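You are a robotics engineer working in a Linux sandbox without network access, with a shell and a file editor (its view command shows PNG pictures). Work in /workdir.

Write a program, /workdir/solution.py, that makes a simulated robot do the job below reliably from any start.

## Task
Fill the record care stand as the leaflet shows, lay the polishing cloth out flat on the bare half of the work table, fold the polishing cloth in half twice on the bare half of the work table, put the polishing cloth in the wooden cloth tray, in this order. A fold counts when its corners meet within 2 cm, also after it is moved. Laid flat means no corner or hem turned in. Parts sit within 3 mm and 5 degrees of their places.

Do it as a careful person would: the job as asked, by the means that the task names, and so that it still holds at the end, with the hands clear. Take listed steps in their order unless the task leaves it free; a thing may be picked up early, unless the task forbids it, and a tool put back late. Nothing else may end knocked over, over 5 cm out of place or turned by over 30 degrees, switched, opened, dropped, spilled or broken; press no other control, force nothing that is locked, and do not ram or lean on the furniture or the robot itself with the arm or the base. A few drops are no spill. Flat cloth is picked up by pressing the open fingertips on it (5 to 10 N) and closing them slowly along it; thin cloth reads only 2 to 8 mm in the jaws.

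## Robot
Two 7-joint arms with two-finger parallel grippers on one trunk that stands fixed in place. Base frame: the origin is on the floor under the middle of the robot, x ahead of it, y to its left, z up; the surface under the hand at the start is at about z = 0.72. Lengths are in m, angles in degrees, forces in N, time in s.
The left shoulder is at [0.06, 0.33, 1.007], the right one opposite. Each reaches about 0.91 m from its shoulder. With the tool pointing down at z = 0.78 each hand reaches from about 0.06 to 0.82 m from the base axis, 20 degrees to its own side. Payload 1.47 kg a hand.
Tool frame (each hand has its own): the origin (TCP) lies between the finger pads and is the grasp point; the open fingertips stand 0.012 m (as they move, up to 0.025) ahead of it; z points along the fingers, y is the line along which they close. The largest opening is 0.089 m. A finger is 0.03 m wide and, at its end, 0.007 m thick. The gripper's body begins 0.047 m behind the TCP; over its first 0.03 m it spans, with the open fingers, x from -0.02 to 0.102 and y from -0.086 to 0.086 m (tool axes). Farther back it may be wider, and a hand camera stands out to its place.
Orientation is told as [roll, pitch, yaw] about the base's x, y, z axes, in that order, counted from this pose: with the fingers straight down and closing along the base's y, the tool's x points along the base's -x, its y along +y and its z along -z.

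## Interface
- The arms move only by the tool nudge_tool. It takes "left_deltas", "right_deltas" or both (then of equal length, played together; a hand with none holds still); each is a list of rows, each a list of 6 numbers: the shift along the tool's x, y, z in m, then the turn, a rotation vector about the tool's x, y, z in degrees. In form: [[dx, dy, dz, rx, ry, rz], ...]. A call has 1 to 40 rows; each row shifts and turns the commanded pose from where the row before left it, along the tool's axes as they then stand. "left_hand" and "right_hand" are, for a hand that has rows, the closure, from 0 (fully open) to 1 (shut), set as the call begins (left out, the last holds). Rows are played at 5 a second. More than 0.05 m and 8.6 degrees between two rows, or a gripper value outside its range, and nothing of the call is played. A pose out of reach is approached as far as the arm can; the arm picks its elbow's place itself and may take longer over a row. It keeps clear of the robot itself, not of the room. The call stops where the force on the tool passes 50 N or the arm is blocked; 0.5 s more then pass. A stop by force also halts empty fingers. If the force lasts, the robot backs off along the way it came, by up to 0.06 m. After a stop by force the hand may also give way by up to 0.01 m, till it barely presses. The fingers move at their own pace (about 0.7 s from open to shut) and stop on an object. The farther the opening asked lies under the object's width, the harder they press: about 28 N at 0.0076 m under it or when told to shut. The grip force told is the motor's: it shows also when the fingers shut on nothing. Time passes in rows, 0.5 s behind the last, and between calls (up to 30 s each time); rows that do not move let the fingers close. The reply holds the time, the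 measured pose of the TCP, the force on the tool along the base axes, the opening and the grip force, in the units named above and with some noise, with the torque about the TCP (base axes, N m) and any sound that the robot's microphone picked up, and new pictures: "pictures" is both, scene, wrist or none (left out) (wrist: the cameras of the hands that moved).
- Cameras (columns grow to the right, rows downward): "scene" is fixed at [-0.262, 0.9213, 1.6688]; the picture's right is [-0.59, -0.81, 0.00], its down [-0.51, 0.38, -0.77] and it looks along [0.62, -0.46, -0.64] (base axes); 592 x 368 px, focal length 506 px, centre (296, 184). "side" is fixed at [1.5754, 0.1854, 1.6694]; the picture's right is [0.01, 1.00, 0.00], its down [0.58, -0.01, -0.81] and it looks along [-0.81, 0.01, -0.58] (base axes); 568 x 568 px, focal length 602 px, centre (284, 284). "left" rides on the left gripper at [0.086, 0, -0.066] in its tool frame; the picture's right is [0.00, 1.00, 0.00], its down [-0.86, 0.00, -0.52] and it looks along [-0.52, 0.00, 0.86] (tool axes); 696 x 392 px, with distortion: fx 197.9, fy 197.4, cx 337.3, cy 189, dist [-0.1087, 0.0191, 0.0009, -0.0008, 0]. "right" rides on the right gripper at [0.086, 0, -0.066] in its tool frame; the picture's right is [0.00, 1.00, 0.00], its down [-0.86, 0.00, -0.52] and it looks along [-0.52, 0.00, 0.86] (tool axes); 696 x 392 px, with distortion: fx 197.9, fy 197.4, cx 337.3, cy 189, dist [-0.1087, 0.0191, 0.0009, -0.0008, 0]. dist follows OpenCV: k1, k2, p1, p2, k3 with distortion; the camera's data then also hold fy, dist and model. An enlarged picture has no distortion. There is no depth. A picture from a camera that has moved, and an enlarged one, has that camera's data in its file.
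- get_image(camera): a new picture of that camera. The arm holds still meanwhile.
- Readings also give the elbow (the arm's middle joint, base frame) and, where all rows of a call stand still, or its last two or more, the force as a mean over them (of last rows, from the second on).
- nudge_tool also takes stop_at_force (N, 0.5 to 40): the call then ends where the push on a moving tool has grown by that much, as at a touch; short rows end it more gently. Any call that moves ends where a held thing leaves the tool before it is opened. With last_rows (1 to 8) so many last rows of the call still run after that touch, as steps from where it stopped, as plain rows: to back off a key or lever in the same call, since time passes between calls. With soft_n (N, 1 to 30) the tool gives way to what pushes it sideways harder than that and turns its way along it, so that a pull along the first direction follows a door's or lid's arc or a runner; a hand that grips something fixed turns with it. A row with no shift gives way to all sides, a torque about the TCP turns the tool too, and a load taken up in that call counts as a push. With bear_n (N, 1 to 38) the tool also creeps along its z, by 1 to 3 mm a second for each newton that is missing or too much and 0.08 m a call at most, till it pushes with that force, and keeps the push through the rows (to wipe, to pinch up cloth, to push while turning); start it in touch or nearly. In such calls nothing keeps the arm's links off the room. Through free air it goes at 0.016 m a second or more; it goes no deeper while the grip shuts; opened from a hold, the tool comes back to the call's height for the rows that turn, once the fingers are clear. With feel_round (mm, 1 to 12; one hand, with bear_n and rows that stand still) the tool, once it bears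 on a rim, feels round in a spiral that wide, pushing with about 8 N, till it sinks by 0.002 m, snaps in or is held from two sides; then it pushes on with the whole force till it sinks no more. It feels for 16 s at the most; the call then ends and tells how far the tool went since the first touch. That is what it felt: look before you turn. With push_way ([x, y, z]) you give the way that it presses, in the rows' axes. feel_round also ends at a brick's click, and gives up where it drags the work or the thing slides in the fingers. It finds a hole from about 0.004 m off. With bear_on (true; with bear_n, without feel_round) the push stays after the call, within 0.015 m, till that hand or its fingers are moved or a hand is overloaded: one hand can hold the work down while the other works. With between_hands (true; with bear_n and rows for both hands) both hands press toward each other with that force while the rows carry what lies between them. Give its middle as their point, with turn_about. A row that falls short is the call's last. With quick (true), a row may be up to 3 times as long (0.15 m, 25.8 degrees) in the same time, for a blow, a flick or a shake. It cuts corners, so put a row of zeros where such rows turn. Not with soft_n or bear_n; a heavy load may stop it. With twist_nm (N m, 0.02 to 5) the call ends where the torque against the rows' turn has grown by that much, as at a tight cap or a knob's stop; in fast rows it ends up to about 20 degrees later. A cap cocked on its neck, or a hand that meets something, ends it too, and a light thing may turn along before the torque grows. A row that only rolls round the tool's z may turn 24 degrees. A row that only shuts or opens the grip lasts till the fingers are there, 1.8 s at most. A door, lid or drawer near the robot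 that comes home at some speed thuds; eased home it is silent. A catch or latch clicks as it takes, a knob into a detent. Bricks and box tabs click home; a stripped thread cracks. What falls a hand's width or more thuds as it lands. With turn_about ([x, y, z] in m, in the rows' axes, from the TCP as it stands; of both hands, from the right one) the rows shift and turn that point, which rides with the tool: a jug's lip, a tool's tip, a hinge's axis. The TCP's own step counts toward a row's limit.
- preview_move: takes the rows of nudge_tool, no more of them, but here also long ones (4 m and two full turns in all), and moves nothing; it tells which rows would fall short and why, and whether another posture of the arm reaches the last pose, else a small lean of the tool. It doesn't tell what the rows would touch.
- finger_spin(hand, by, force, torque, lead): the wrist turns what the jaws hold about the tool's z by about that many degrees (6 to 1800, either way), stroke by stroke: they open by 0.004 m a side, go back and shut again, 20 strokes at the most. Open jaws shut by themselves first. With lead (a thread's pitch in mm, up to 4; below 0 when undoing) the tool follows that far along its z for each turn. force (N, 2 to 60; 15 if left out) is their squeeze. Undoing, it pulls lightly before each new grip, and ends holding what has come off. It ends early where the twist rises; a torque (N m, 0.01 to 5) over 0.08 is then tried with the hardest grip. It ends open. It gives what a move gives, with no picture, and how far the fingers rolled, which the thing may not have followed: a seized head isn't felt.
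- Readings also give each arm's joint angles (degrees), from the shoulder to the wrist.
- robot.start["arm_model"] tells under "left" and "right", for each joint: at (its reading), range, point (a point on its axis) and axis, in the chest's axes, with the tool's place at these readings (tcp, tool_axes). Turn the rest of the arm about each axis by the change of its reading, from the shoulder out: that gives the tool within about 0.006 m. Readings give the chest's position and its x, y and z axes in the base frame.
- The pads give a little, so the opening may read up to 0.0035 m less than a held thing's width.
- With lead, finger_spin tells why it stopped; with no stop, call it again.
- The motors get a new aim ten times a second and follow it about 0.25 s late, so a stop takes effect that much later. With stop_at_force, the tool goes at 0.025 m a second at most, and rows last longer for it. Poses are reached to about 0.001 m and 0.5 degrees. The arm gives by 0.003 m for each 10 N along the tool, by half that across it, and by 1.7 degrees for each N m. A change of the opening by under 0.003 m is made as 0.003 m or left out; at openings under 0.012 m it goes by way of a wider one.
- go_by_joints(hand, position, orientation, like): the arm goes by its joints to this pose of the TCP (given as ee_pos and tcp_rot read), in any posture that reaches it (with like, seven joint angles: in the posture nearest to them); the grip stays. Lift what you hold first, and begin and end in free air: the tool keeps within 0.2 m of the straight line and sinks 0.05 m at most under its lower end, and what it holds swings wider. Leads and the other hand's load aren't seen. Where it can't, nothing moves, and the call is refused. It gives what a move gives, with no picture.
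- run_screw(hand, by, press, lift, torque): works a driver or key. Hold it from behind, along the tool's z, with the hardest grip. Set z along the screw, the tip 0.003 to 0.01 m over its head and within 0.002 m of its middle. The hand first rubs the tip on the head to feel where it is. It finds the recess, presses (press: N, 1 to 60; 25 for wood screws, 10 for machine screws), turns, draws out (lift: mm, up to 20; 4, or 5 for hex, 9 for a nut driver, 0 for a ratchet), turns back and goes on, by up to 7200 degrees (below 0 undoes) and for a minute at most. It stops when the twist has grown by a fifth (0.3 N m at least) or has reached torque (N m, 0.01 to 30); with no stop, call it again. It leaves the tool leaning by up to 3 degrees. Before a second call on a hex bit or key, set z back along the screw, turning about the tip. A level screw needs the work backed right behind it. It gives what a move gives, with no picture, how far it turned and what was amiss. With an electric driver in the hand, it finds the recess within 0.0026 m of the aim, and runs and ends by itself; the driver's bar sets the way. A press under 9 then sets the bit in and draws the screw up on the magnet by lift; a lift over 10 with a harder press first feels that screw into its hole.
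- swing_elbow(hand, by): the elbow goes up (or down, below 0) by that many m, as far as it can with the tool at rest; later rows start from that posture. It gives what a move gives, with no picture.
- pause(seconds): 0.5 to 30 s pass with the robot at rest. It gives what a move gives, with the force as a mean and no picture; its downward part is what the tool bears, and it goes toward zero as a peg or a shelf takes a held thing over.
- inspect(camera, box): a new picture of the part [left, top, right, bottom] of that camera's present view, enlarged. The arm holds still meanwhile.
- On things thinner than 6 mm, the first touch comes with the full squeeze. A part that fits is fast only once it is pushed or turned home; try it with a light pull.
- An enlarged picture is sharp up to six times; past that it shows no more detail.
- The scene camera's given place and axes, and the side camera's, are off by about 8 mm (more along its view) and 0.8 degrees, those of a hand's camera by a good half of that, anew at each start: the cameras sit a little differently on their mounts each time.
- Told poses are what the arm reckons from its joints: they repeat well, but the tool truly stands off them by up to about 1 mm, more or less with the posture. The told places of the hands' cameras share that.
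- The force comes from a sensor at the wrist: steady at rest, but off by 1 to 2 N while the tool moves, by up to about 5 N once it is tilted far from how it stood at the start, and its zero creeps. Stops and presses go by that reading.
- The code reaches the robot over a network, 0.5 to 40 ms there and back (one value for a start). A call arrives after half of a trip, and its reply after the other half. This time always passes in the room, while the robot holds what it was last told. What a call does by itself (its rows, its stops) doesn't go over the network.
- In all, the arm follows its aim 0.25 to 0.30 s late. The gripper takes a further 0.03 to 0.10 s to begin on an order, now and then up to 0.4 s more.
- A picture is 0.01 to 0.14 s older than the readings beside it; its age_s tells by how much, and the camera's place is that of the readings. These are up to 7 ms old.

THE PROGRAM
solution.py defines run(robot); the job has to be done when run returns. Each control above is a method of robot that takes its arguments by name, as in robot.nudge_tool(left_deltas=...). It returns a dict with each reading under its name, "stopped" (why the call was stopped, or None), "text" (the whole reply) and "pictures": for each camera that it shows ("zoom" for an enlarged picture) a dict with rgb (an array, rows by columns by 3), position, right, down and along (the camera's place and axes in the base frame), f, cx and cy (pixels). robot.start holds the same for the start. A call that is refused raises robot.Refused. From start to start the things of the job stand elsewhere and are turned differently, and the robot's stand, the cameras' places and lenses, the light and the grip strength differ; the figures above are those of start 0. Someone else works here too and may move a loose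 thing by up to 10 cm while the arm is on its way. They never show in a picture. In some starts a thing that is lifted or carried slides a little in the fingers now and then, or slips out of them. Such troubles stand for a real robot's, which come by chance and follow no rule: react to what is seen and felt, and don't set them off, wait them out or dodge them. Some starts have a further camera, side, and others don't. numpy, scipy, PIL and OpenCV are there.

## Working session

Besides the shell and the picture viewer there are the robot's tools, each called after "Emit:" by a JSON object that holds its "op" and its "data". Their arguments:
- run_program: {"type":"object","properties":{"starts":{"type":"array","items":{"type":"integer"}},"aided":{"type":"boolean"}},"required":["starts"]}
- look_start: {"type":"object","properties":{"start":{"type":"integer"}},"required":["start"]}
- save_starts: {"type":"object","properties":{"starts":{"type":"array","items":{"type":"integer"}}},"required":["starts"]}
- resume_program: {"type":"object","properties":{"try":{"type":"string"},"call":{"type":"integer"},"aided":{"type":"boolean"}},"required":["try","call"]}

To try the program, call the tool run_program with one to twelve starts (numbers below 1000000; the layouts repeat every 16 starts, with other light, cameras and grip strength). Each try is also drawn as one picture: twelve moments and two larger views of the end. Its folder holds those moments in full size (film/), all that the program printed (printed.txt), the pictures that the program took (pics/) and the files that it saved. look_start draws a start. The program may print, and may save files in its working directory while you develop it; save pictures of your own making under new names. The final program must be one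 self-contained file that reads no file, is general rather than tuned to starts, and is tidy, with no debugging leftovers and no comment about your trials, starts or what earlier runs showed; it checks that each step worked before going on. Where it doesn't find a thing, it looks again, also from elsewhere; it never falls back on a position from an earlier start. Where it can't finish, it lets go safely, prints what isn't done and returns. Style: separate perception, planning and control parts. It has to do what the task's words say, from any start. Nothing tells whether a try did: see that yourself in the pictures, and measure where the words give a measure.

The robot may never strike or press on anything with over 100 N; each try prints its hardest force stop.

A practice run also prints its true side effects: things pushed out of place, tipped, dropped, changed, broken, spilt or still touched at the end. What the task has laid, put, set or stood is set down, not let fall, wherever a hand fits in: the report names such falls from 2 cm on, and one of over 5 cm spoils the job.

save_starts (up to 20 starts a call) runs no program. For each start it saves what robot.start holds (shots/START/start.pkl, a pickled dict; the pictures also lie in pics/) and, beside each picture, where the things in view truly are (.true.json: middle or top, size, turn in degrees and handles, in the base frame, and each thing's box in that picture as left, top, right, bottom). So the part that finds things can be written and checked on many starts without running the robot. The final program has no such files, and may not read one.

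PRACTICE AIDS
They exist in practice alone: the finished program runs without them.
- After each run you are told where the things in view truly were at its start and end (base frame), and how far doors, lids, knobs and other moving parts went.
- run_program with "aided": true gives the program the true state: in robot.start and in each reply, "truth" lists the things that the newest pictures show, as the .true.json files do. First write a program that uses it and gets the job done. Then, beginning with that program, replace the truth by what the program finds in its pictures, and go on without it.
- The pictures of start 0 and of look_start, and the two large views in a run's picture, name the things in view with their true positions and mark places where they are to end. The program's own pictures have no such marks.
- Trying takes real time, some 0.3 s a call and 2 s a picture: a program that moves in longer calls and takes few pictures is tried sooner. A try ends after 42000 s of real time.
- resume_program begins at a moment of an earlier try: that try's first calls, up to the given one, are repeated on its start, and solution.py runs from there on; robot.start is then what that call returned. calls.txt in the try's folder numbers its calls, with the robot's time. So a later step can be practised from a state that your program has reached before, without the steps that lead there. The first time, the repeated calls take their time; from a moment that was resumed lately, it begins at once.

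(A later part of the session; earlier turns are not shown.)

View /workdir/v/a.png

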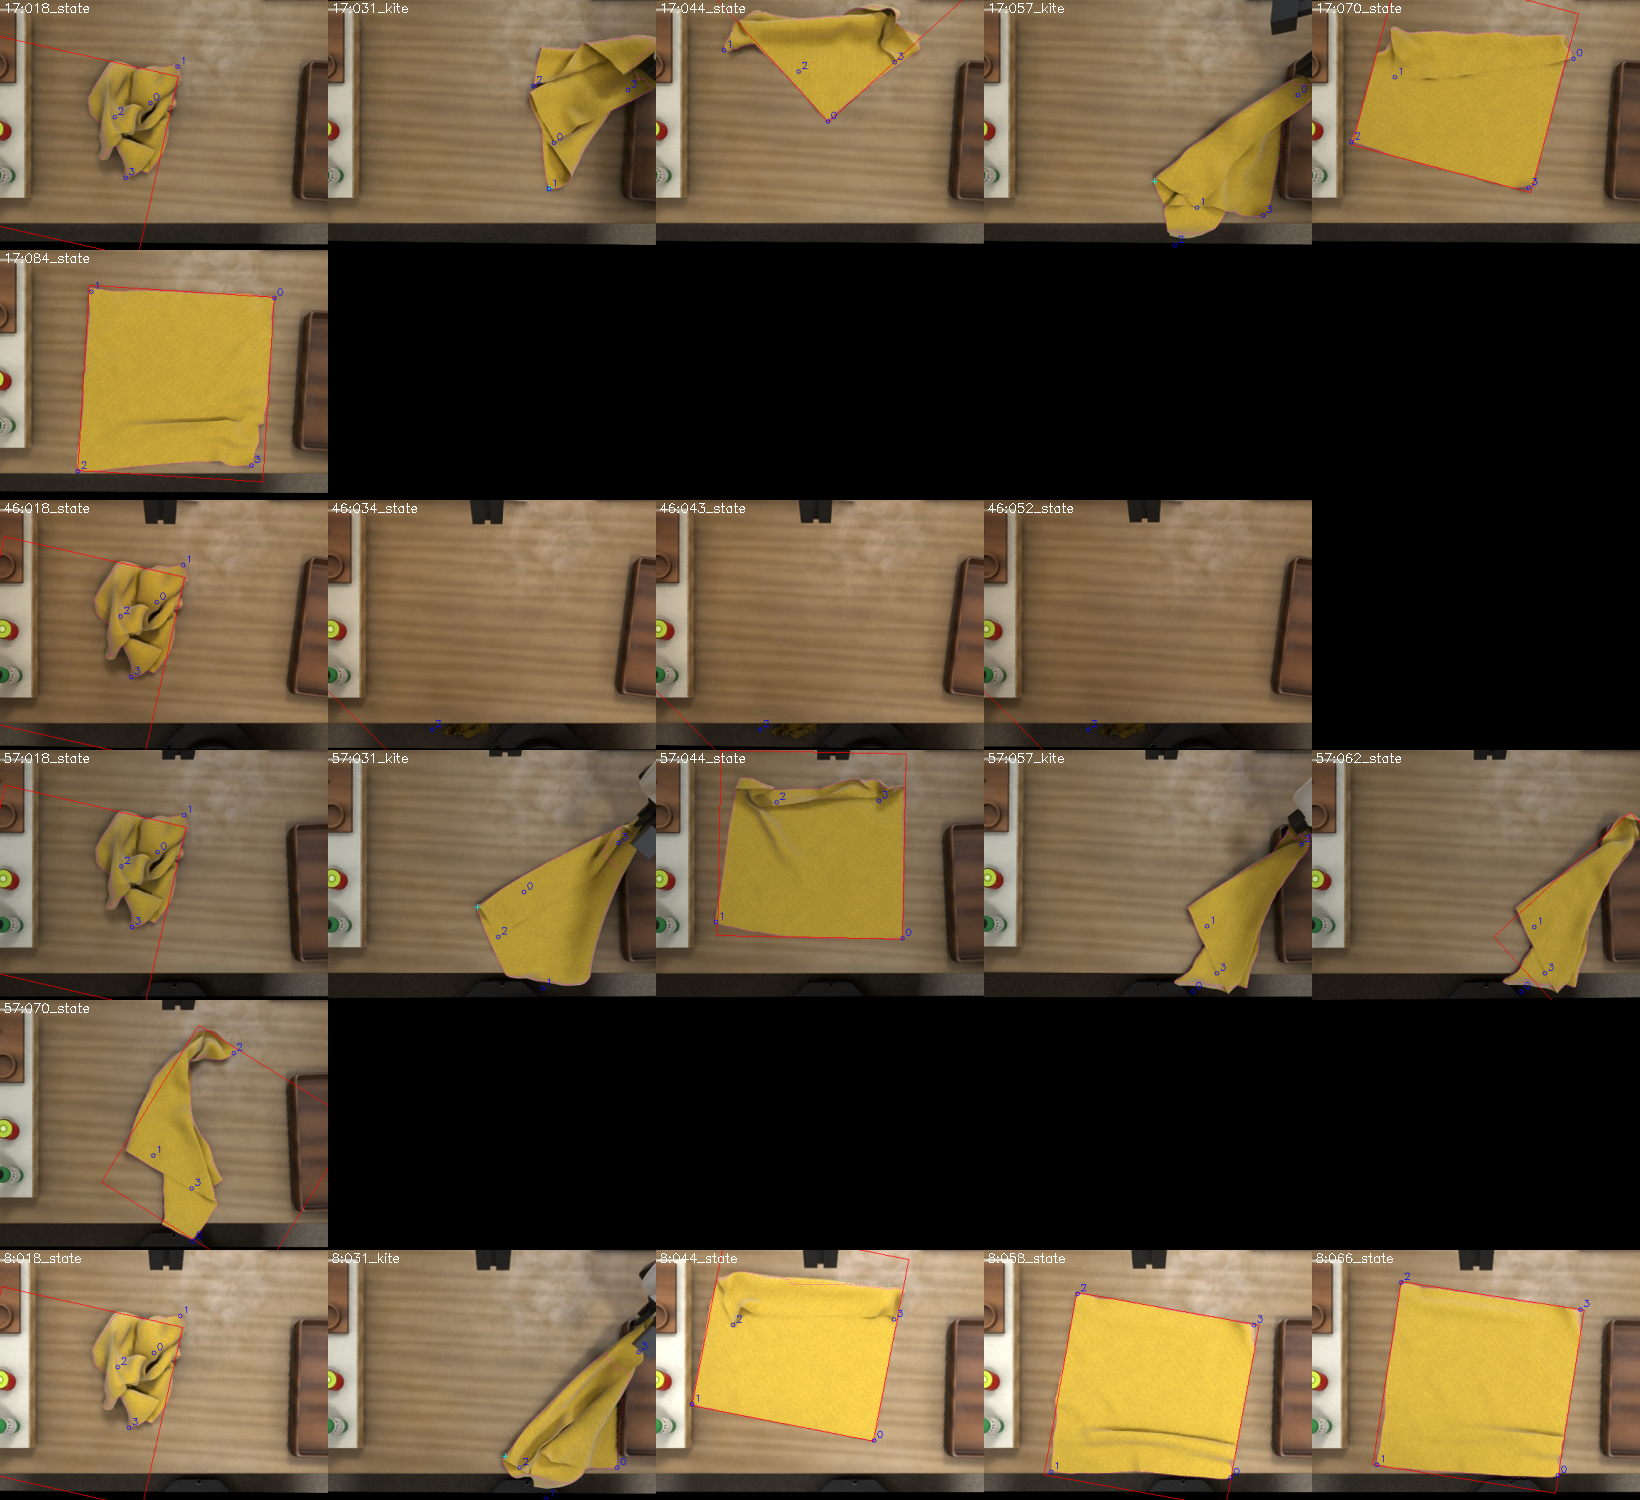

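```bash
cd /workdir && wc -l src/*.py && cat src/a_head.py src/f_cloth.py src/i_cloth.py
```

```text
   13 src/a_head.py
  204 src/b_geometry.py
  121 src/b_things.py
  334 src/c_edges.py
  116 src/d_cloth.py
  122 src/e_plan.py
   90 src/f_cloth.py
  100 src/g_control.py
  300 src/h_stand.py
  232 src/i_cloth.py
    5 src/z_run.py
 1637 total
"""Fill the record care stand, then lay the polishing cloth flat, fold it twice and put it in its tray.

The file has five parts: geometry, what is known of the things, perception, planning and control,
followed by the steps of the job. Lengths are in m and angles in degrees unless a comment says otherwise.
"""

from dataclasses import dataclass

import cv2
import numpy as np
from scipy import ndimage
from scipy.spatial.transform import Rotation

# ======================================================================================
# Planning: where to pinch the cloth and how to lead it
# ======================================================================================

HALF = CLOTH_SIDE / 2
CORNERS = np.array([[-1, -1, 0], [1, -1, 0], [1, 1, 0], [-1, 1, 0]], float)
HEM_INSET = 0.052
SIDE_INSET = 0.028
CREASE_OPENING = 0.066


def fingertips(pose, gap=0.0):
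    return pose.at + fingertip_reach(gap) * pose.axes[:, 2]


def tip_pose(side, tip, axes):
    """The pose of the tool that has its shut fingertips at tip, leaning as much as the arm needs."""
    for _ in range(2):
        axes = within_reach(side, Pose(tip - fingertip_reach(0.0) * axes[:, 2], axes)).axes
    return Pose(tip - fingertip_reach(0.0) * axes[:, 2], axes)


def pinch_pose(side, point, closing, opening, turn=100):
    """The pose that has both open fingertips level at a point, closing along a heading, or None.
    Of the two ways round, it takes the one whose wrist is turned nearest to turn."""
    for lean in (0, *np.outer(np.arange(2, 21, 2), (-1, 1)).ravel()):
        poses = []
        for yaw in (closing - 90, closing + 90):
            axes = tool_axes(0, lean, yaw)
            tip = point + UP * 0.015 * np.sin(np.radians(abs(lean)))
            poses.append(Pose(tip - fingertip_reach(opening) * axes[:, 2], axes))
        poses = [pose for pose in poses if reachable(side, pose) and reachable(side, pose.shifted(UP * 0.05))]
        if poses:
            return min(poses, key=lambda pose: abs(wrist_turn(side, pose) - turn))
    return None


def upright(side, pose, tip):
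    """Axes with the fingers straight down and as near to the pose's yaw as the wrist allows at tip."""
    turn = wrist_turn(side, pose) + SIDES[side] * wrapped(heading(pose.at - SHOULDERS[side]) - heading(tip - SHOULDERS[side]))
    return tool_axes(0, 0, yaw_for(side, tip, np.clip(turn, 15, 212)))


def side_gaps(outline, oblong, size, corner_margin=0.02):
    """For the near, right, far and left side of an oblong, how far points along it lie outside the outline."""
    corners = oblong.world(CORNERS * [*size, 0] / 2)
    gaps = []
    for a, b in zip(np.roll(corners, 1, axis=0), corners):
        gaps.append(outline.gap(np.linspace(a + corner_margin * unit(b - a), b - corner_margin * unit(b - a), 40)))
    return np.array(gaps)


def hem_points(square, end):
    """Where the left and the right hand pinch the near (end -1) or far (end 1) hem."""
    return {side: square.world([end * (HALF - HEM_INSET), sign * (HALF - SIDE_INSET), 0]) for side, sign in SIDES.items()}


def hem_is_open(outline, square, end):
    """Whether the near (end -1) or far (end 1) hem lies straight, with the cloth spread where it is pinched."""
    hem = [[end * HALF, y, 0] for y in np.linspace(-HALF + 0.045, HALF - 0.045, 20)]
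    sides = [[end * (HALF - x), y, 0] for x in np.linspace(0.04, 0.09, 6) for y in (-HALF, HALF)]
    return np.abs(outline.gap(square.world(hem))).max() < 0.009 and np.abs(outline.gap(square.world(sides))).max() < 0.011


def is_flat(outline, square):
    sides, corners = side_gaps(outline, square, (CLOTH_SIDE, CLOTH_SIDE)), outline.gap(square.world(CORNERS * HALF))
    return sides.max() < 0.006 and sides.min() > -0.009 and corners.max() < 0.008


def spike_pinch(side, frame, point, closing, opening):
    """A pose for pinching at a point of the frame, closing as near to a heading as the arm can, or None."""
    for turn in (0, 15, -15, 30, -30, 45, -45, 60, -60, 75, -75, 90):
        pose = pinch_pose(side, frame.world(point), heading(frame.axes[:, 0]) + closing + turn, opening)
        if pose is not None:
            return pose
    return None


def side_spike(outline, held):
    """The place on the outline that is most likely at or near a corner next to the held one, and the way inward."""
    spikes = [(point, inward, angle) for point, inward, angle in outline.spikes()
              if 0.22 < apart(point, held) < 0.35 and point[0] > 0.015]
    if spikes:
        return min(spikes, key=lambda spike: abs(apart(spike[0], held) - 0.28) + 0.0005 * spike[2])[:2]
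    away = np.linalg.norm((outline.points - held)[:, :2], axis=1)
    ring = np.flatnonzero((np.abs(away - min(0.3, away.max())) < 0.003) & (outline.points[:, 0] > 0.015))
    if len(ring) == 0:
        return None
    farthest = ring[outline.points[ring, 0].argmax()]
    return outline.points[farthest], -outline.normals[farthest]
# ======================================================================================
# The job, steps 2 to 4: the cloth
# ======================================================================================

RESTING = {"left": Pose([0.36, 0.50, 1.05], tool_axes(0, 0, 70)), "right": Pose([0.36, -0.36, 1.05], tool_axes(0, 0, -50))}
BENCH_LOOKS = (([0.07, 0.0, 0.42], 0), ([0.20, 0.10, 0.33], 25), ([0.03, 0.14, 0.44], 10))
BOTH = ("left", "right")


class Bench:
    """The bare strip of table between the board and the tray, and the hands' moves over it. Places are given
    in its frame: from the middle of its near edge, x into the table, y to the left, z up from the top."""

    def __init__(self, rig, board):
        self.rig = rig
        self.board = board
        self.frame = Pose(at_height(board.world([-0.2, -0.33, 0]), TABLE_Z), board.axes)
        self.tray = None
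        self.width = 0.0

    def survey(self):
        """Finds the table's edge and the tray, and centres the frame between the tray and the board."""
        for eye, yaw in BENCH_LOOKS:
            self.bring_camera(eye, [0.12, 0, 0], yaw)
            view = self.rig.look("left", self.frame.world([[x, y, 0] for x in (-0.08, 0.3) for y in (-0.5, 0.25)]))
            edge = find_table_edge(view, self.board)
            self.tray = edge and find_tray(view, edge)
            if self.tray:
                right, left = edge.local(self.tray.skin(0.05))[:, 1].max(), edge.local(self.board.skin(0.05))[:, 1].min()
                self.frame, self.width = edge.carrying(Pose([0, (left + right) / 2, 0])), left - right
                return
        raise Unfinished("the table's edge and the wooden cloth tray weren't found")

    # ---- looking ----

    def bring_camera(self, eye, target, yaw):
        pose = look_pose("left", self.frame.world(eye), self.frame.world(target), heading(self.frame.axes[:, 0]) + yaw)
        self.travel({"left": pose}, 0.16, {"left": 0.0})

    def view(self, look=0):
        eye, yaw = BENCH_LOOKS[look]
        self.bring_camera(eye, [0.145, 0, 0], yaw)
        return self.rig.look("left", self.frame.world([[x, y, 0] for x in (-0.03, 0.38) for y in (-0.27, 0.27)]))

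    # ---- moving ----

    def move(self, paths, *pace, **options):
        stopped = self.rig.move(paths, *pace, **options)
        if stopped:
            raise Setback(stopped)

    def tip(self, side):
        return self.frame.local(fingertips(self.rig.pose(side), self.rig.gap(side)))

    def travel(self, goals, height, gaps=None):
        """Takes hands to their goals, with the TCP at least so high over the table on the way."""
        paths = {}
        for side, goal in goals.items():
            ends = [within_reach(side, Pose(at_height(pose.at, max(pose.at[2], TABLE_Z + height)), pose.axes))
                    for pose in (self.rig.pose(side), goal)]
            paths[side] = [ends[0], *between(side, *ends), goal]
        longest = max(map(len, paths.values()))
        self.move({side: [path[round(k * (len(path) - 1) / (longest - 1))] for k in range(longest)] for side, path in paths.items()},
                  0.22, gaps, 1)

    def rest(self, *sides):
        self.travel({side: RESTING[side] for side in sides}, 0.2)

    def lead(self, tracks, speed, tilts=None, **options):
        """Leads the fingertips of each hand along its track. tilts are, for each point of the tracks,
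        how far the fingers lean toward the bench's x."""
        paths = {}
        for side, track in tracks.items():
            pose, paths[side] = self.rig.pose(side), []
            for point, tilt in zip(self.frame.world(track), np.zeros(len(track)) if tilts is None else tilts):
                axes = turned(-np.radians(tilt) * self.frame.axes[:, 1]) @ upright(side, pose, point)
                paths[side].append(tip_pose(side, point, axes))
        return self.rig.move(paths, speed, **options)

    def pinch(self, pinches, opening, layers=1):
        """Presses the open fingertips on the cloth and shuts them along it. pinches gives each hand's pose."""
        sides = list(pinches)
        self.travel({side: pose.shifted(UP * 0.035) for side, pose in pinches.items()}, 0.1, dict.fromkeys(sides, opening))
        self.move({side: [pose.shifted(UP * (0.001 + 0.002 * layers))] for side, pose in pinches.items()}, 0.05, rest=1)
        self.rig.hold(sides, 2, bear_n=7)
        self.rig.hold(sides, 2, 0.0, bear_n=7)

    def let_go(self, sides):
        """Opens the fingers where they are, and lifts them out of the cloth."""
        self.rig.hold(sides, 2, 0.04)
        self.move({side: [self.rig.pose(side).shifted(UP * 0.07)] for side in sides}, 0.15, rest=0)

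    def unpinch(self, way):
        """Presses both hands' fingertips on the table and opens them along the cloth, which smooths the pinched ridge."""
        self.rig.hold(BOTH, 3, bear_n=7)
        for gap, shift in ((0.045, 0.030), (0.058, 0.008), (0.070, 0.007)):
            sink = fingertip_reach(self.rig.gap("left")) - fingertip_reach(gap)
            step = way * shift * self.frame.axes[:, 0] - UP * sink
            self.rig.move({side: [self.rig.pose(side).shifted(step)] for side in BOTH}, 0.1, dict.fromkeys(BOTH, gap), 1, bear_n=7)
        self.move({side: [self.rig.pose(side).shifted(UP * 0.06)] for side in BOTH}, 0.15, rest=0)

    def drag(self, points, shifts):
        """Presses each hand's shut fingers on the cloth at its point, and slides them by its shift."""
        poses = {side: tip_pose(side, point, tool_axes(0, 0, yaw_for(side, point, 90)))
                 for side, point in zip(points, self.frame.world(list(points.values())))}
        self.travel({side: pose.shifted(UP * 0.04) for side, pose in poses.items()}, 0.1, dict.fromkeys(poses, 0.0))
        self.move({side: [pose.shifted(UP * 0.005)] for side, pose in poses.items()}, 0.05, rest=1)
        self.rig.hold(list(poses), 2, bear_n=4)
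        ends = {side: self.frame.world(points[side] + shifts[side]) for side in poses}
        self.rig.move({side: [tip_pose(side, at_height(end, fingertips(self.rig.pose(side))[2]), poses[side].axes)]
                       for side, end in ends.items()}, 0.07, rest=1, bear_n=4)
        self.move({side: [self.rig.pose(side).shifted(UP * 0.06)] for side in poses}, 0.15, rest=0)


class ClothWork:
    """Lays the cloth flat, folds it twice and puts it in the tray."""

    def __init__(self, rig, bench):
        self.rig = rig
        self.bench = bench

    def observe(self, looks=(0,)):
        return Outline([self.bench.view(look) for look in looks], self.bench.frame)

    def carry(self, tracks, speed, tilts=None):
        """Leads the hands that hold the cloth, and makes sure that they still do."""
        stopped = self.bench.lead(tracks, speed, tilts)
        if stopped:
            raise Setback(stopped)

    def carry_both(self, track, span, speed, tilts=None):
        """Leads both hands along a track, so far apart along the bench's y."""
        self.carry({side: np.array(track) + [0, sign * span / 2, 0] for side, sign in SIDES.items()}, speed, tilts)

    def span(self):
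        return apart(self.bench.tip("left"), self.bench.tip("right"))

    def midway(self):
        return (self.bench.tip("left") + self.bench.tip("right")) / 2

    # ---- laying flat ----

    def draw_out(self, outline):
        """Lifts a heap by a corner and draws it over the table's edge into a long shape. The right hand keeps hold."""
        bench = self.bench
        inset, turn, opening = self.variant
        pinches = [spike_pinch("right", bench.frame, point + inset * inward, heading(inward) + turn, opening)
                   for point, inward, _ in outline.spikes() if point[0] > 0.01]
        pinches = [pose for pose in pinches if pose is not None]
        if not pinches:
            raise Setback("no corner of the cloth is within reach")
        bench.rest("left")
        bench.pinch({"right": pinches[0]}, opening, 3)
        start, right = bench.tip("right"), -bench.width / 2
        self.carry({"right": [start + UP * 0.1, [0.08, 0.02, 0.36], [0.02, 0.04, 0.42], [-0.08, 0.07, 0.41], [-0.08, 0.08, 0.24],
                              [0.02, 0.07, 0.11], [0.13, 0.03, 0.05], [0.22, -0.07, 0.045], [0.24, right - 0.02, 0.045]]}, 0.17)

    def spread_from_held(self):
        """Takes a second point of the outline with the left hand, stretches the cloth and draws it over the table's edge."""
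        bench, held = self.bench, self.bench.tip("right")
        spike = side_spike(self.observe(), held)
        pose = spike and spike_pinch("left", bench.frame, spike[0] + 0.028 * unit(spike[1] + unit(at_height(held - spike[0], 0))),
                                     heading(held - spike[0]), 0.04)
        if pose is None:
            raise Setback("the cloth shows no second place to take it by")
        bench.pinch({"left": pose}, 0.04, 2)
        self.carry({side: [at_height(bench.tip(side), 0.08)] for side in BOTH}, 0.15)
        self.carry_both([[0.08, 0, 0.33]], self.span() - 0.01, 0.17)
        bench.lead({side: [[0.08, sign * 0.17, 0.33]] for side, sign in SIDES.items()}, 0.05, rest=0, stop_at_force=2.5)
        self.carry_both([[-0.06, 0, 0.34], [-0.06, 0, 0.2], [0.04, 0, 0.08], [0.14, 0, 0.04], [0.29, 0, 0.03], [0.3, 0, 0.015]],
                        self.span() - 0.006, 0.17)
        bench.let_go(BOTH)

    def hem_pinches(self, square, end):
        points = hem_points(square, end)
        closing = heading(self.bench.frame.carrying(square).axes[:, 0])
        poses = {side: pinch_pose(side, self.bench.frame.world(point), closing, CREASE_OPENING) for side, point in points.items()}
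        return poses if all(poses.values()) and min(point[0] for point in points.values()) > 0.042 else None

    def lay_by_near_hem(self, pinches):
        """Lifts the cloth by its near hem and lays it down toward the robot, at first at a shallow slope."""
        self.bench.pinch(pinches, CREASE_OPENING)
        self.carry_both([self.midway() + [0.01, 0, 0.05], [0.2, 0, 0.2], [0.3, 0, 0.25], [0.335, 0, 0.25]], self.span() - 0.002, 0.15)
        self.carry_both([[0.33, 0, 0.232], [0.29, 0, 0.222], [0.25, 0, 0.207], [0.21, 0, 0.18], [0.12, 0, 0.08], [0.085, 0, 0.02],
                         [0.097, 0, 0.004]], self.span(), 0.1)
        self.bench.unpinch(-1)

    def lay_by_far_hem(self, pinches):
        """Lifts the cloth by its far hem and draws it over the table's edge, which opens all that is turned in."""
        self.bench.pinch(pinches, CREASE_OPENING)
        span = self.span() - 0.002
        end = max(x for x in np.arange(0.1, 0.236, 0.005)
                  if all(stretch(side, Pose(self.bench.frame.world([x + 0.045, sign * span / 2, 0.02]), FINGERS_DOWN)) < ARM_LENGTH
                         for side, sign in SIDES.items()))
        self.carry_both([self.midway() + [-0.01, 0, 0.05], [0.05, 0, 0.24], [-0.05, 0, 0.25], [-0.05, 0, 0.14], [0.04, 0, 0.06],
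                         [end + 0.012, 0, 0.02]], span, 0.15)
        self.carry_both([[end, 0, 0.004]], span, 0.05)
        self.bench.unpinch(1)

    def pull_in(self, outline, square):
        """Slides cloth that hangs over the table's edge onto the table."""
        shift = np.array([np.clip(0.335 - outline.points[:, 0].max(), 0.03, 0.08), -outline.centre[1], 0])
        self.bench.drag({"left": outline.centre + [0.03, 0, 0]}, {"left": shift})

    def lay_flat(self):
        """Works on the cloth till it lies flat, and returns its pose."""
        last = None
        for _ in range(self.rounds):
            try:
                self.bench.rest("right")
                outline = self.observe()
                square = fit_oblong(outline, (CLOTH_SIDE, CLOTH_SIDE))
                self.report(outline, square)
                hems = {end: hem_is_open(outline, square, end) and self.hem_pinches(square, end) for end in (-1, 1)}
                if outline.points[:, 0].min() < 0.001 and last != "in":
                    last = "in"
                    self.pull_in(outline, square)
                elif is_flat(outline, square):
                    return square
                elif hems[1] and not (last == "far" and hems[-1]):
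                    last = "far"
                    self.lay_by_far_hem(hems[1])
                elif hems[-1]:
                    last = "near"
                    self.lay_by_near_hem(hems[-1])
                else:
                    last = "out"
                    self.draw_out(Outline([self.bench.view(0), self.bench.view(1)], self.bench.frame))
                    self.spread_from_held()
            except Setback:
                self.bench.let_go(BOTH)
        raise Unfinished("the polishing cloth doesn't lie flat")
```

```bash
cd /workdir && cat src/g_control.py src/e_plan.py src/z_run.py
```

```text
# ======================================================================================
# Control: moving the hands and taking pictures
# ======================================================================================

class Setback(Exception):
    """A step didn't work, but may work when it is tried again."""


class Unfinished(Exception):
    """The job can't be carried on."""


class Rig:
    """The robot, with its latest readings. Poses are in the base frame."""

    def __init__(self, robot):
        self.robot = robot
        self.readings = dict(robot.start)
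        self.lenses = robot.start["pictures"]
        self.cameras = {name: Camera() for name in self.lenses}

    def call(self, control, **arguments):
        reply = getattr(self.robot, control)(**arguments)
        self.readings.update(reply)
        return reply

    def pose(self, side):
        return Pose(self.readings[f"{side}_ee_pos"], tool_axes(*self.readings[f"{side}_tcp_rot"]))

    def gap(self, side):
        return self.readings[f"{side}_finger_gap"]

    def force(self, side):
        return np.array(self.readings[f"{side}_wrist_force"])

    def move(self, paths, speed=0.2, gaps=None, rest=2, **options):
        """Moves each hand of paths through its waypoints (as many for each), starting and ending gently.
        gaps are openings to take as the move begins. Returns why the move was stopped, or None."""
        tracks = {side: [self.pose(side), *path] for side, path in paths.items()}
        legs = np.max([[max(np.linalg.norm(b.at - a.at) * 5 / speed, np.linalg.norm(a.turn_to(b)) / 7.5) + 1e-6
                        for a, b in zip(track, track[1:])] for track in tracks.values()], axis=0)
        marks = np.r_[0, np.cumsum(legs)]
        count = int(np.ceil(marks[-1])) + (2 if marks[-1] > 1 else 0)
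        paces = np.minimum(np.minimum(np.arange(count) + 1, count - np.arange(count)) / 3, 1)
        places = np.interp(np.cumsum(paces) / paces.sum() * marks[-1], marks, np.arange(len(marks)))
        rows = {}
        for side, track in tracks.items():
            legs_reached = np.minimum(places.astype(int), len(track) - 2)
            poses = [track[0], *(track[leg].toward(track[leg + 1], place - leg) for leg, place in zip(legs_reached, places))]
            rows[side] = [[*map(float, a.local(b.at)), *map(float, a.turn_to(b))] for a, b in zip(poses, poses[1:])]
        stopped = self.play({side: rows[side] + [[0.0] * 6] * rest for side in rows}, gaps, **options)
        if not stopped and any(np.linalg.norm(self.pose(side).at - path[-1].at) > 0.02 for side, path in paths.items()):
            return "the arm fell short of its goal"
        return stopped

    def play(self, rows, gaps=None, **options):
        closures = {f"{side}_hand": float(np.clip(1 - gap / WIDEST_GAP, 0, 1)) for side, gap in (gaps or {}).items()}
        for first in range(0, len(next(iter(rows.values()))), 40):
            deltas = {f"{side}_deltas": side_rows[first:first + 40] for side, side_rows in rows.items()}
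            stopped = self.call("nudge_tool", **deltas, **closures, **options)["stopped"]
            if stopped:
                return stopped
            closures = {}
        return None

    def hold(self, sides, rows=2, gap=None, **options):
        """Keeps the hands still for some rows, while their fingers go to the opening gap if one is given."""
        return self.play({side: [[0.0] * 6] * rows for side in sides}, None if gap is None else dict.fromkeys(sides, gap), **options)

    def settle(self, side, goal):
        """Takes out what is left sideways between the hand and a goal that it has nearly reached."""
        for _ in range(3):
            if apart(self.pose(side).at, goal.at) < 0.0006:
                break
            self.move({side: [goal]}, speed=0.05, rest=1)

    def take_posture(self, side, position, yaw):
        """Goes by the joints to a pose in free air, with the elbow up and the last joint on its outer side."""
        joints = [0, 0, 0, 90, 0, 90, -135]
        self.call("go_by_joints", hand=side, position=position, orientation=[0, 0, yaw], like=joints)

    def look(self, name, points=None):
        """A view from a camera, enlarged to the given points, or of all that it sees."""
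        lens = self.lenses[name]
        size = np.array(lens["rgb"].shape[1::-1])
        low, high = np.zeros(2), size
        if points is not None:
            camera = (self.pose(name).carrying(HAND_CAMERA) if name in SIDES
                      else Pose(lens["position"], np.c_[lens["right"], lens["down"], lens["along"]]))
            seen = camera.local(points)
            pixels = seen[:, :2] / np.maximum(seen[:, 2:], 0.02)
            squared = np.minimum((pixels ** 2).sum(axis=1, keepdims=True), 4.0)
            k1, k2 = lens.get("dist", (0, 0))[:2]
            pixels = np.clip(pixels * (1 + k1 * squared + k2 * squared ** 2) * lens["f"] + [lens["cx"], lens["cy"]], 0, size)
            half = size / 2 * np.clip((np.ptp(pixels, axis=0) / size).max(), 0.17, 1.0)
            middle = np.clip((pixels.min(axis=0) + pixels.max(axis=0)) / 2, half, size - half)
            low, high = middle - half, middle + half
        picture = self.call("inspect", camera=name, box=[int(round(edge)) for edge in (*low, *high)])["pictures"]["zoom"]
        hands = [Body(hand_shape(self.gap(side), side != name), self.pose(side).at, self.pose(side).axes) for side in SIDES]
        return View(picture, self.cameras[name], hands)
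# ======================================================================================
# Planning: what the arms reach, how to take a part and which way to go
# ======================================================================================

ARM_LENGTH = 0.638


def stretch(side, pose):
    """How far the arm has to stretch from its shoulder for a pose of the tool."""
    along = pose.axes[:, 2]
    wrist = pose.at - 0.247 * along - SHOULDERS[side]
    return float(np.hypot(wrist @ along, np.linalg.norm(np.cross(wrist, along)) - 0.076))


def tool_yaw(axes):
    return heading(axes[:, 1]) - 90.0


def wrist_turn(side, pose):
    """The tool's yaw, counted outward from the line of the arm. The last joint's stop lies at zero."""
    return (SIDES[side] * (tool_yaw(pose.axes) - heading(pose.at - SHOULDERS[side])) + 20.0) % 360.0 - 20.0


def reachable(side, pose):
    return stretch(side, pose) < ARM_LENGTH and 12 <= wrist_turn(side, pose) <= 215


def within_reach(side, pose):
    """The pose, with the fingers leaning away from the shoulder as much as the arm needs to get there."""
    hinge = np.cross(unit(at_height(pose.at - SHOULDERS[side], 0)), UP)
    for lean in range(0, 61):
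        leaned = Pose(pose.at, turned(hinge * np.radians(lean)) @ pose.axes)
        if stretch(side, leaned) < ARM_LENGTH - 0.004:
            break
    return leaned


def yaw_for(side, point, turn):
    """The tool's yaw that has the wrist turned by so much at a point."""
    return heading(point - SHOULDERS[side]) + SIDES[side] * turn


def look_pose(side, eye, target, yaw):
    """A pose of the tool that has its camera at eye, and target in the part of the picture that the gripper leaves free."""
    ahead = np.degrees(np.arctan2((target - eye) @ about_up(yaw)[:, 0], eye[2] - target[2]))
    axes = tool_axes(0, np.clip(14.0 - ahead, -30, 15), yaw)
    return within_reach(side, Pose(eye - axes @ HAND_CAMERA.at, axes))


def clearances(points, obstacles):
    """The least distance of the points from each obstacle."""
    return np.array([obstacle.distance(points).min() for obstacle in obstacles])


def between(side, start, goal, spacing=0.03):
    """Poses from start (left out) to goal, along which the wrist doesn't pass its stop."""
    swing = SIDES[side] * (wrist_turn(side, goal) - wrist_turn(side, start))
    swing += wrapped(heading(goal.at - SHOULDERS[side]) - heading(start.at - SHOULDERS[side]))
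    unswung = Pose(goal.at, about_up(-swing) @ goal.axes)
    count = 1 + int(max(np.linalg.norm(goal.at - start.at) / spacing, abs(swing) / 15))
    poses = [(share, start.toward(unswung, share)) for share in np.linspace(0, 1, count + 1)[1:]]
    return [Pose(pose.at, about_up(share * swing) @ pose.axes) for share, pose in poses]


def route(side, start, goal, skin, obstacles, margin):
    """Waypoints up, across and down, as low as keeps the skin (points in the tool's frame) off the obstacles."""
    for floor in np.arange(min(start.at[2], goal.at[2]), 1.1, 0.008):
        ends = [Pose(at_height(pose.at, max(pose.at[2], floor)), pose.axes) for pose in (start, goal)]
        across = [ends[0], *between(side, *ends)]
        if all(clearances(pose.world(skin), obstacles).min() > margin for pose in across):
            break
    return [*across, goal]


@dataclass
class Grasp:
    """pose is the tool's pose relative to the part; width is the part's width between the fingers."""
    pose: Pose
    width: float

    @property
    def opening(self):
        return self.width + 0.014

    @property
    def release(self):
        return self.width + 0.006


def grasp_choices(part):
    """All the ways to take an upright part from above, each with a cost for being less sure."""
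    for rank, (width, height) in enumerate(part.holds):
        for pitch in (0, -4, -8, -12, -16, -20, -25, 8, 16):
            lean = np.radians(abs(pitch))
            for yaw in range(0, 360, 6) if part.is_round else (90, 270):
                axes = tool_axes(0, pitch, yaw)
                for shift in part.shifts or (0.0,):
                    pad = np.array([0, shift, height + 0.016 * np.sin(lean) + 0.005 * np.cos(lean)])
                    at = pad - axes[:, 2] * (fingertip_reach(width) - 0.005)
                    yield Grasp(Pose(at, axes), width), 4 * rank + 0.4 * abs(pitch) + 150 * abs(shift)


def plan_grasp(side, part, origin, destination, obstacles):
    """The grasp that leaves the hand the most room both where the part is and where it goes, or None."""
    skins, best, least = {}, None, np.inf
    wanted = np.array([0.003 if obstacle.shape is STAND else 0.011 for obstacle in obstacles])
    choices = [(grasp, cost + 0.02 * abs(wrist_turn(side, destination.carrying(grasp.pose)) - 45))
               for grasp, cost in grasp_choices(part)]
    for grasp, cost in sorted(choices, key=lambda choice: choice[1]):
        if cost >= least:
            break
        ends = [origin.carrying(grasp.pose), destination.carrying(grasp.pose)]
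        if not all(reachable(side, end.shifted(UP * rise)) for end in ends for rise in (0, 0.05)):
            continue
        if grasp.width not in skins:
            skins[grasp.width] = [hand_shape(gap).skin(0.009) for gap in (grasp.opening, grasp.release)]
        rooms = np.array([clearances(np.vstack([end.world(skin), end.world(skin) + UP * 0.025]), obstacles)
                          for end, skin in zip(ends, skins[grasp.width])])
        cost += (0.3 * (1000 * np.maximum(wanted - rooms, 0)) ** 2).sum()
        if rooms.min() > -0.001 and cost < least:
            best, least = grasp, cost
    return best
def run(robot):
    rig = Rig(robot)
    rig.move({"right": [Pose(PARKED["right"][0], tool_axes(0, 0, PARKED["right"][1]))]})
    rig.take_posture("left", *PARKED["left"])
    StandWork(rig).fill()
```

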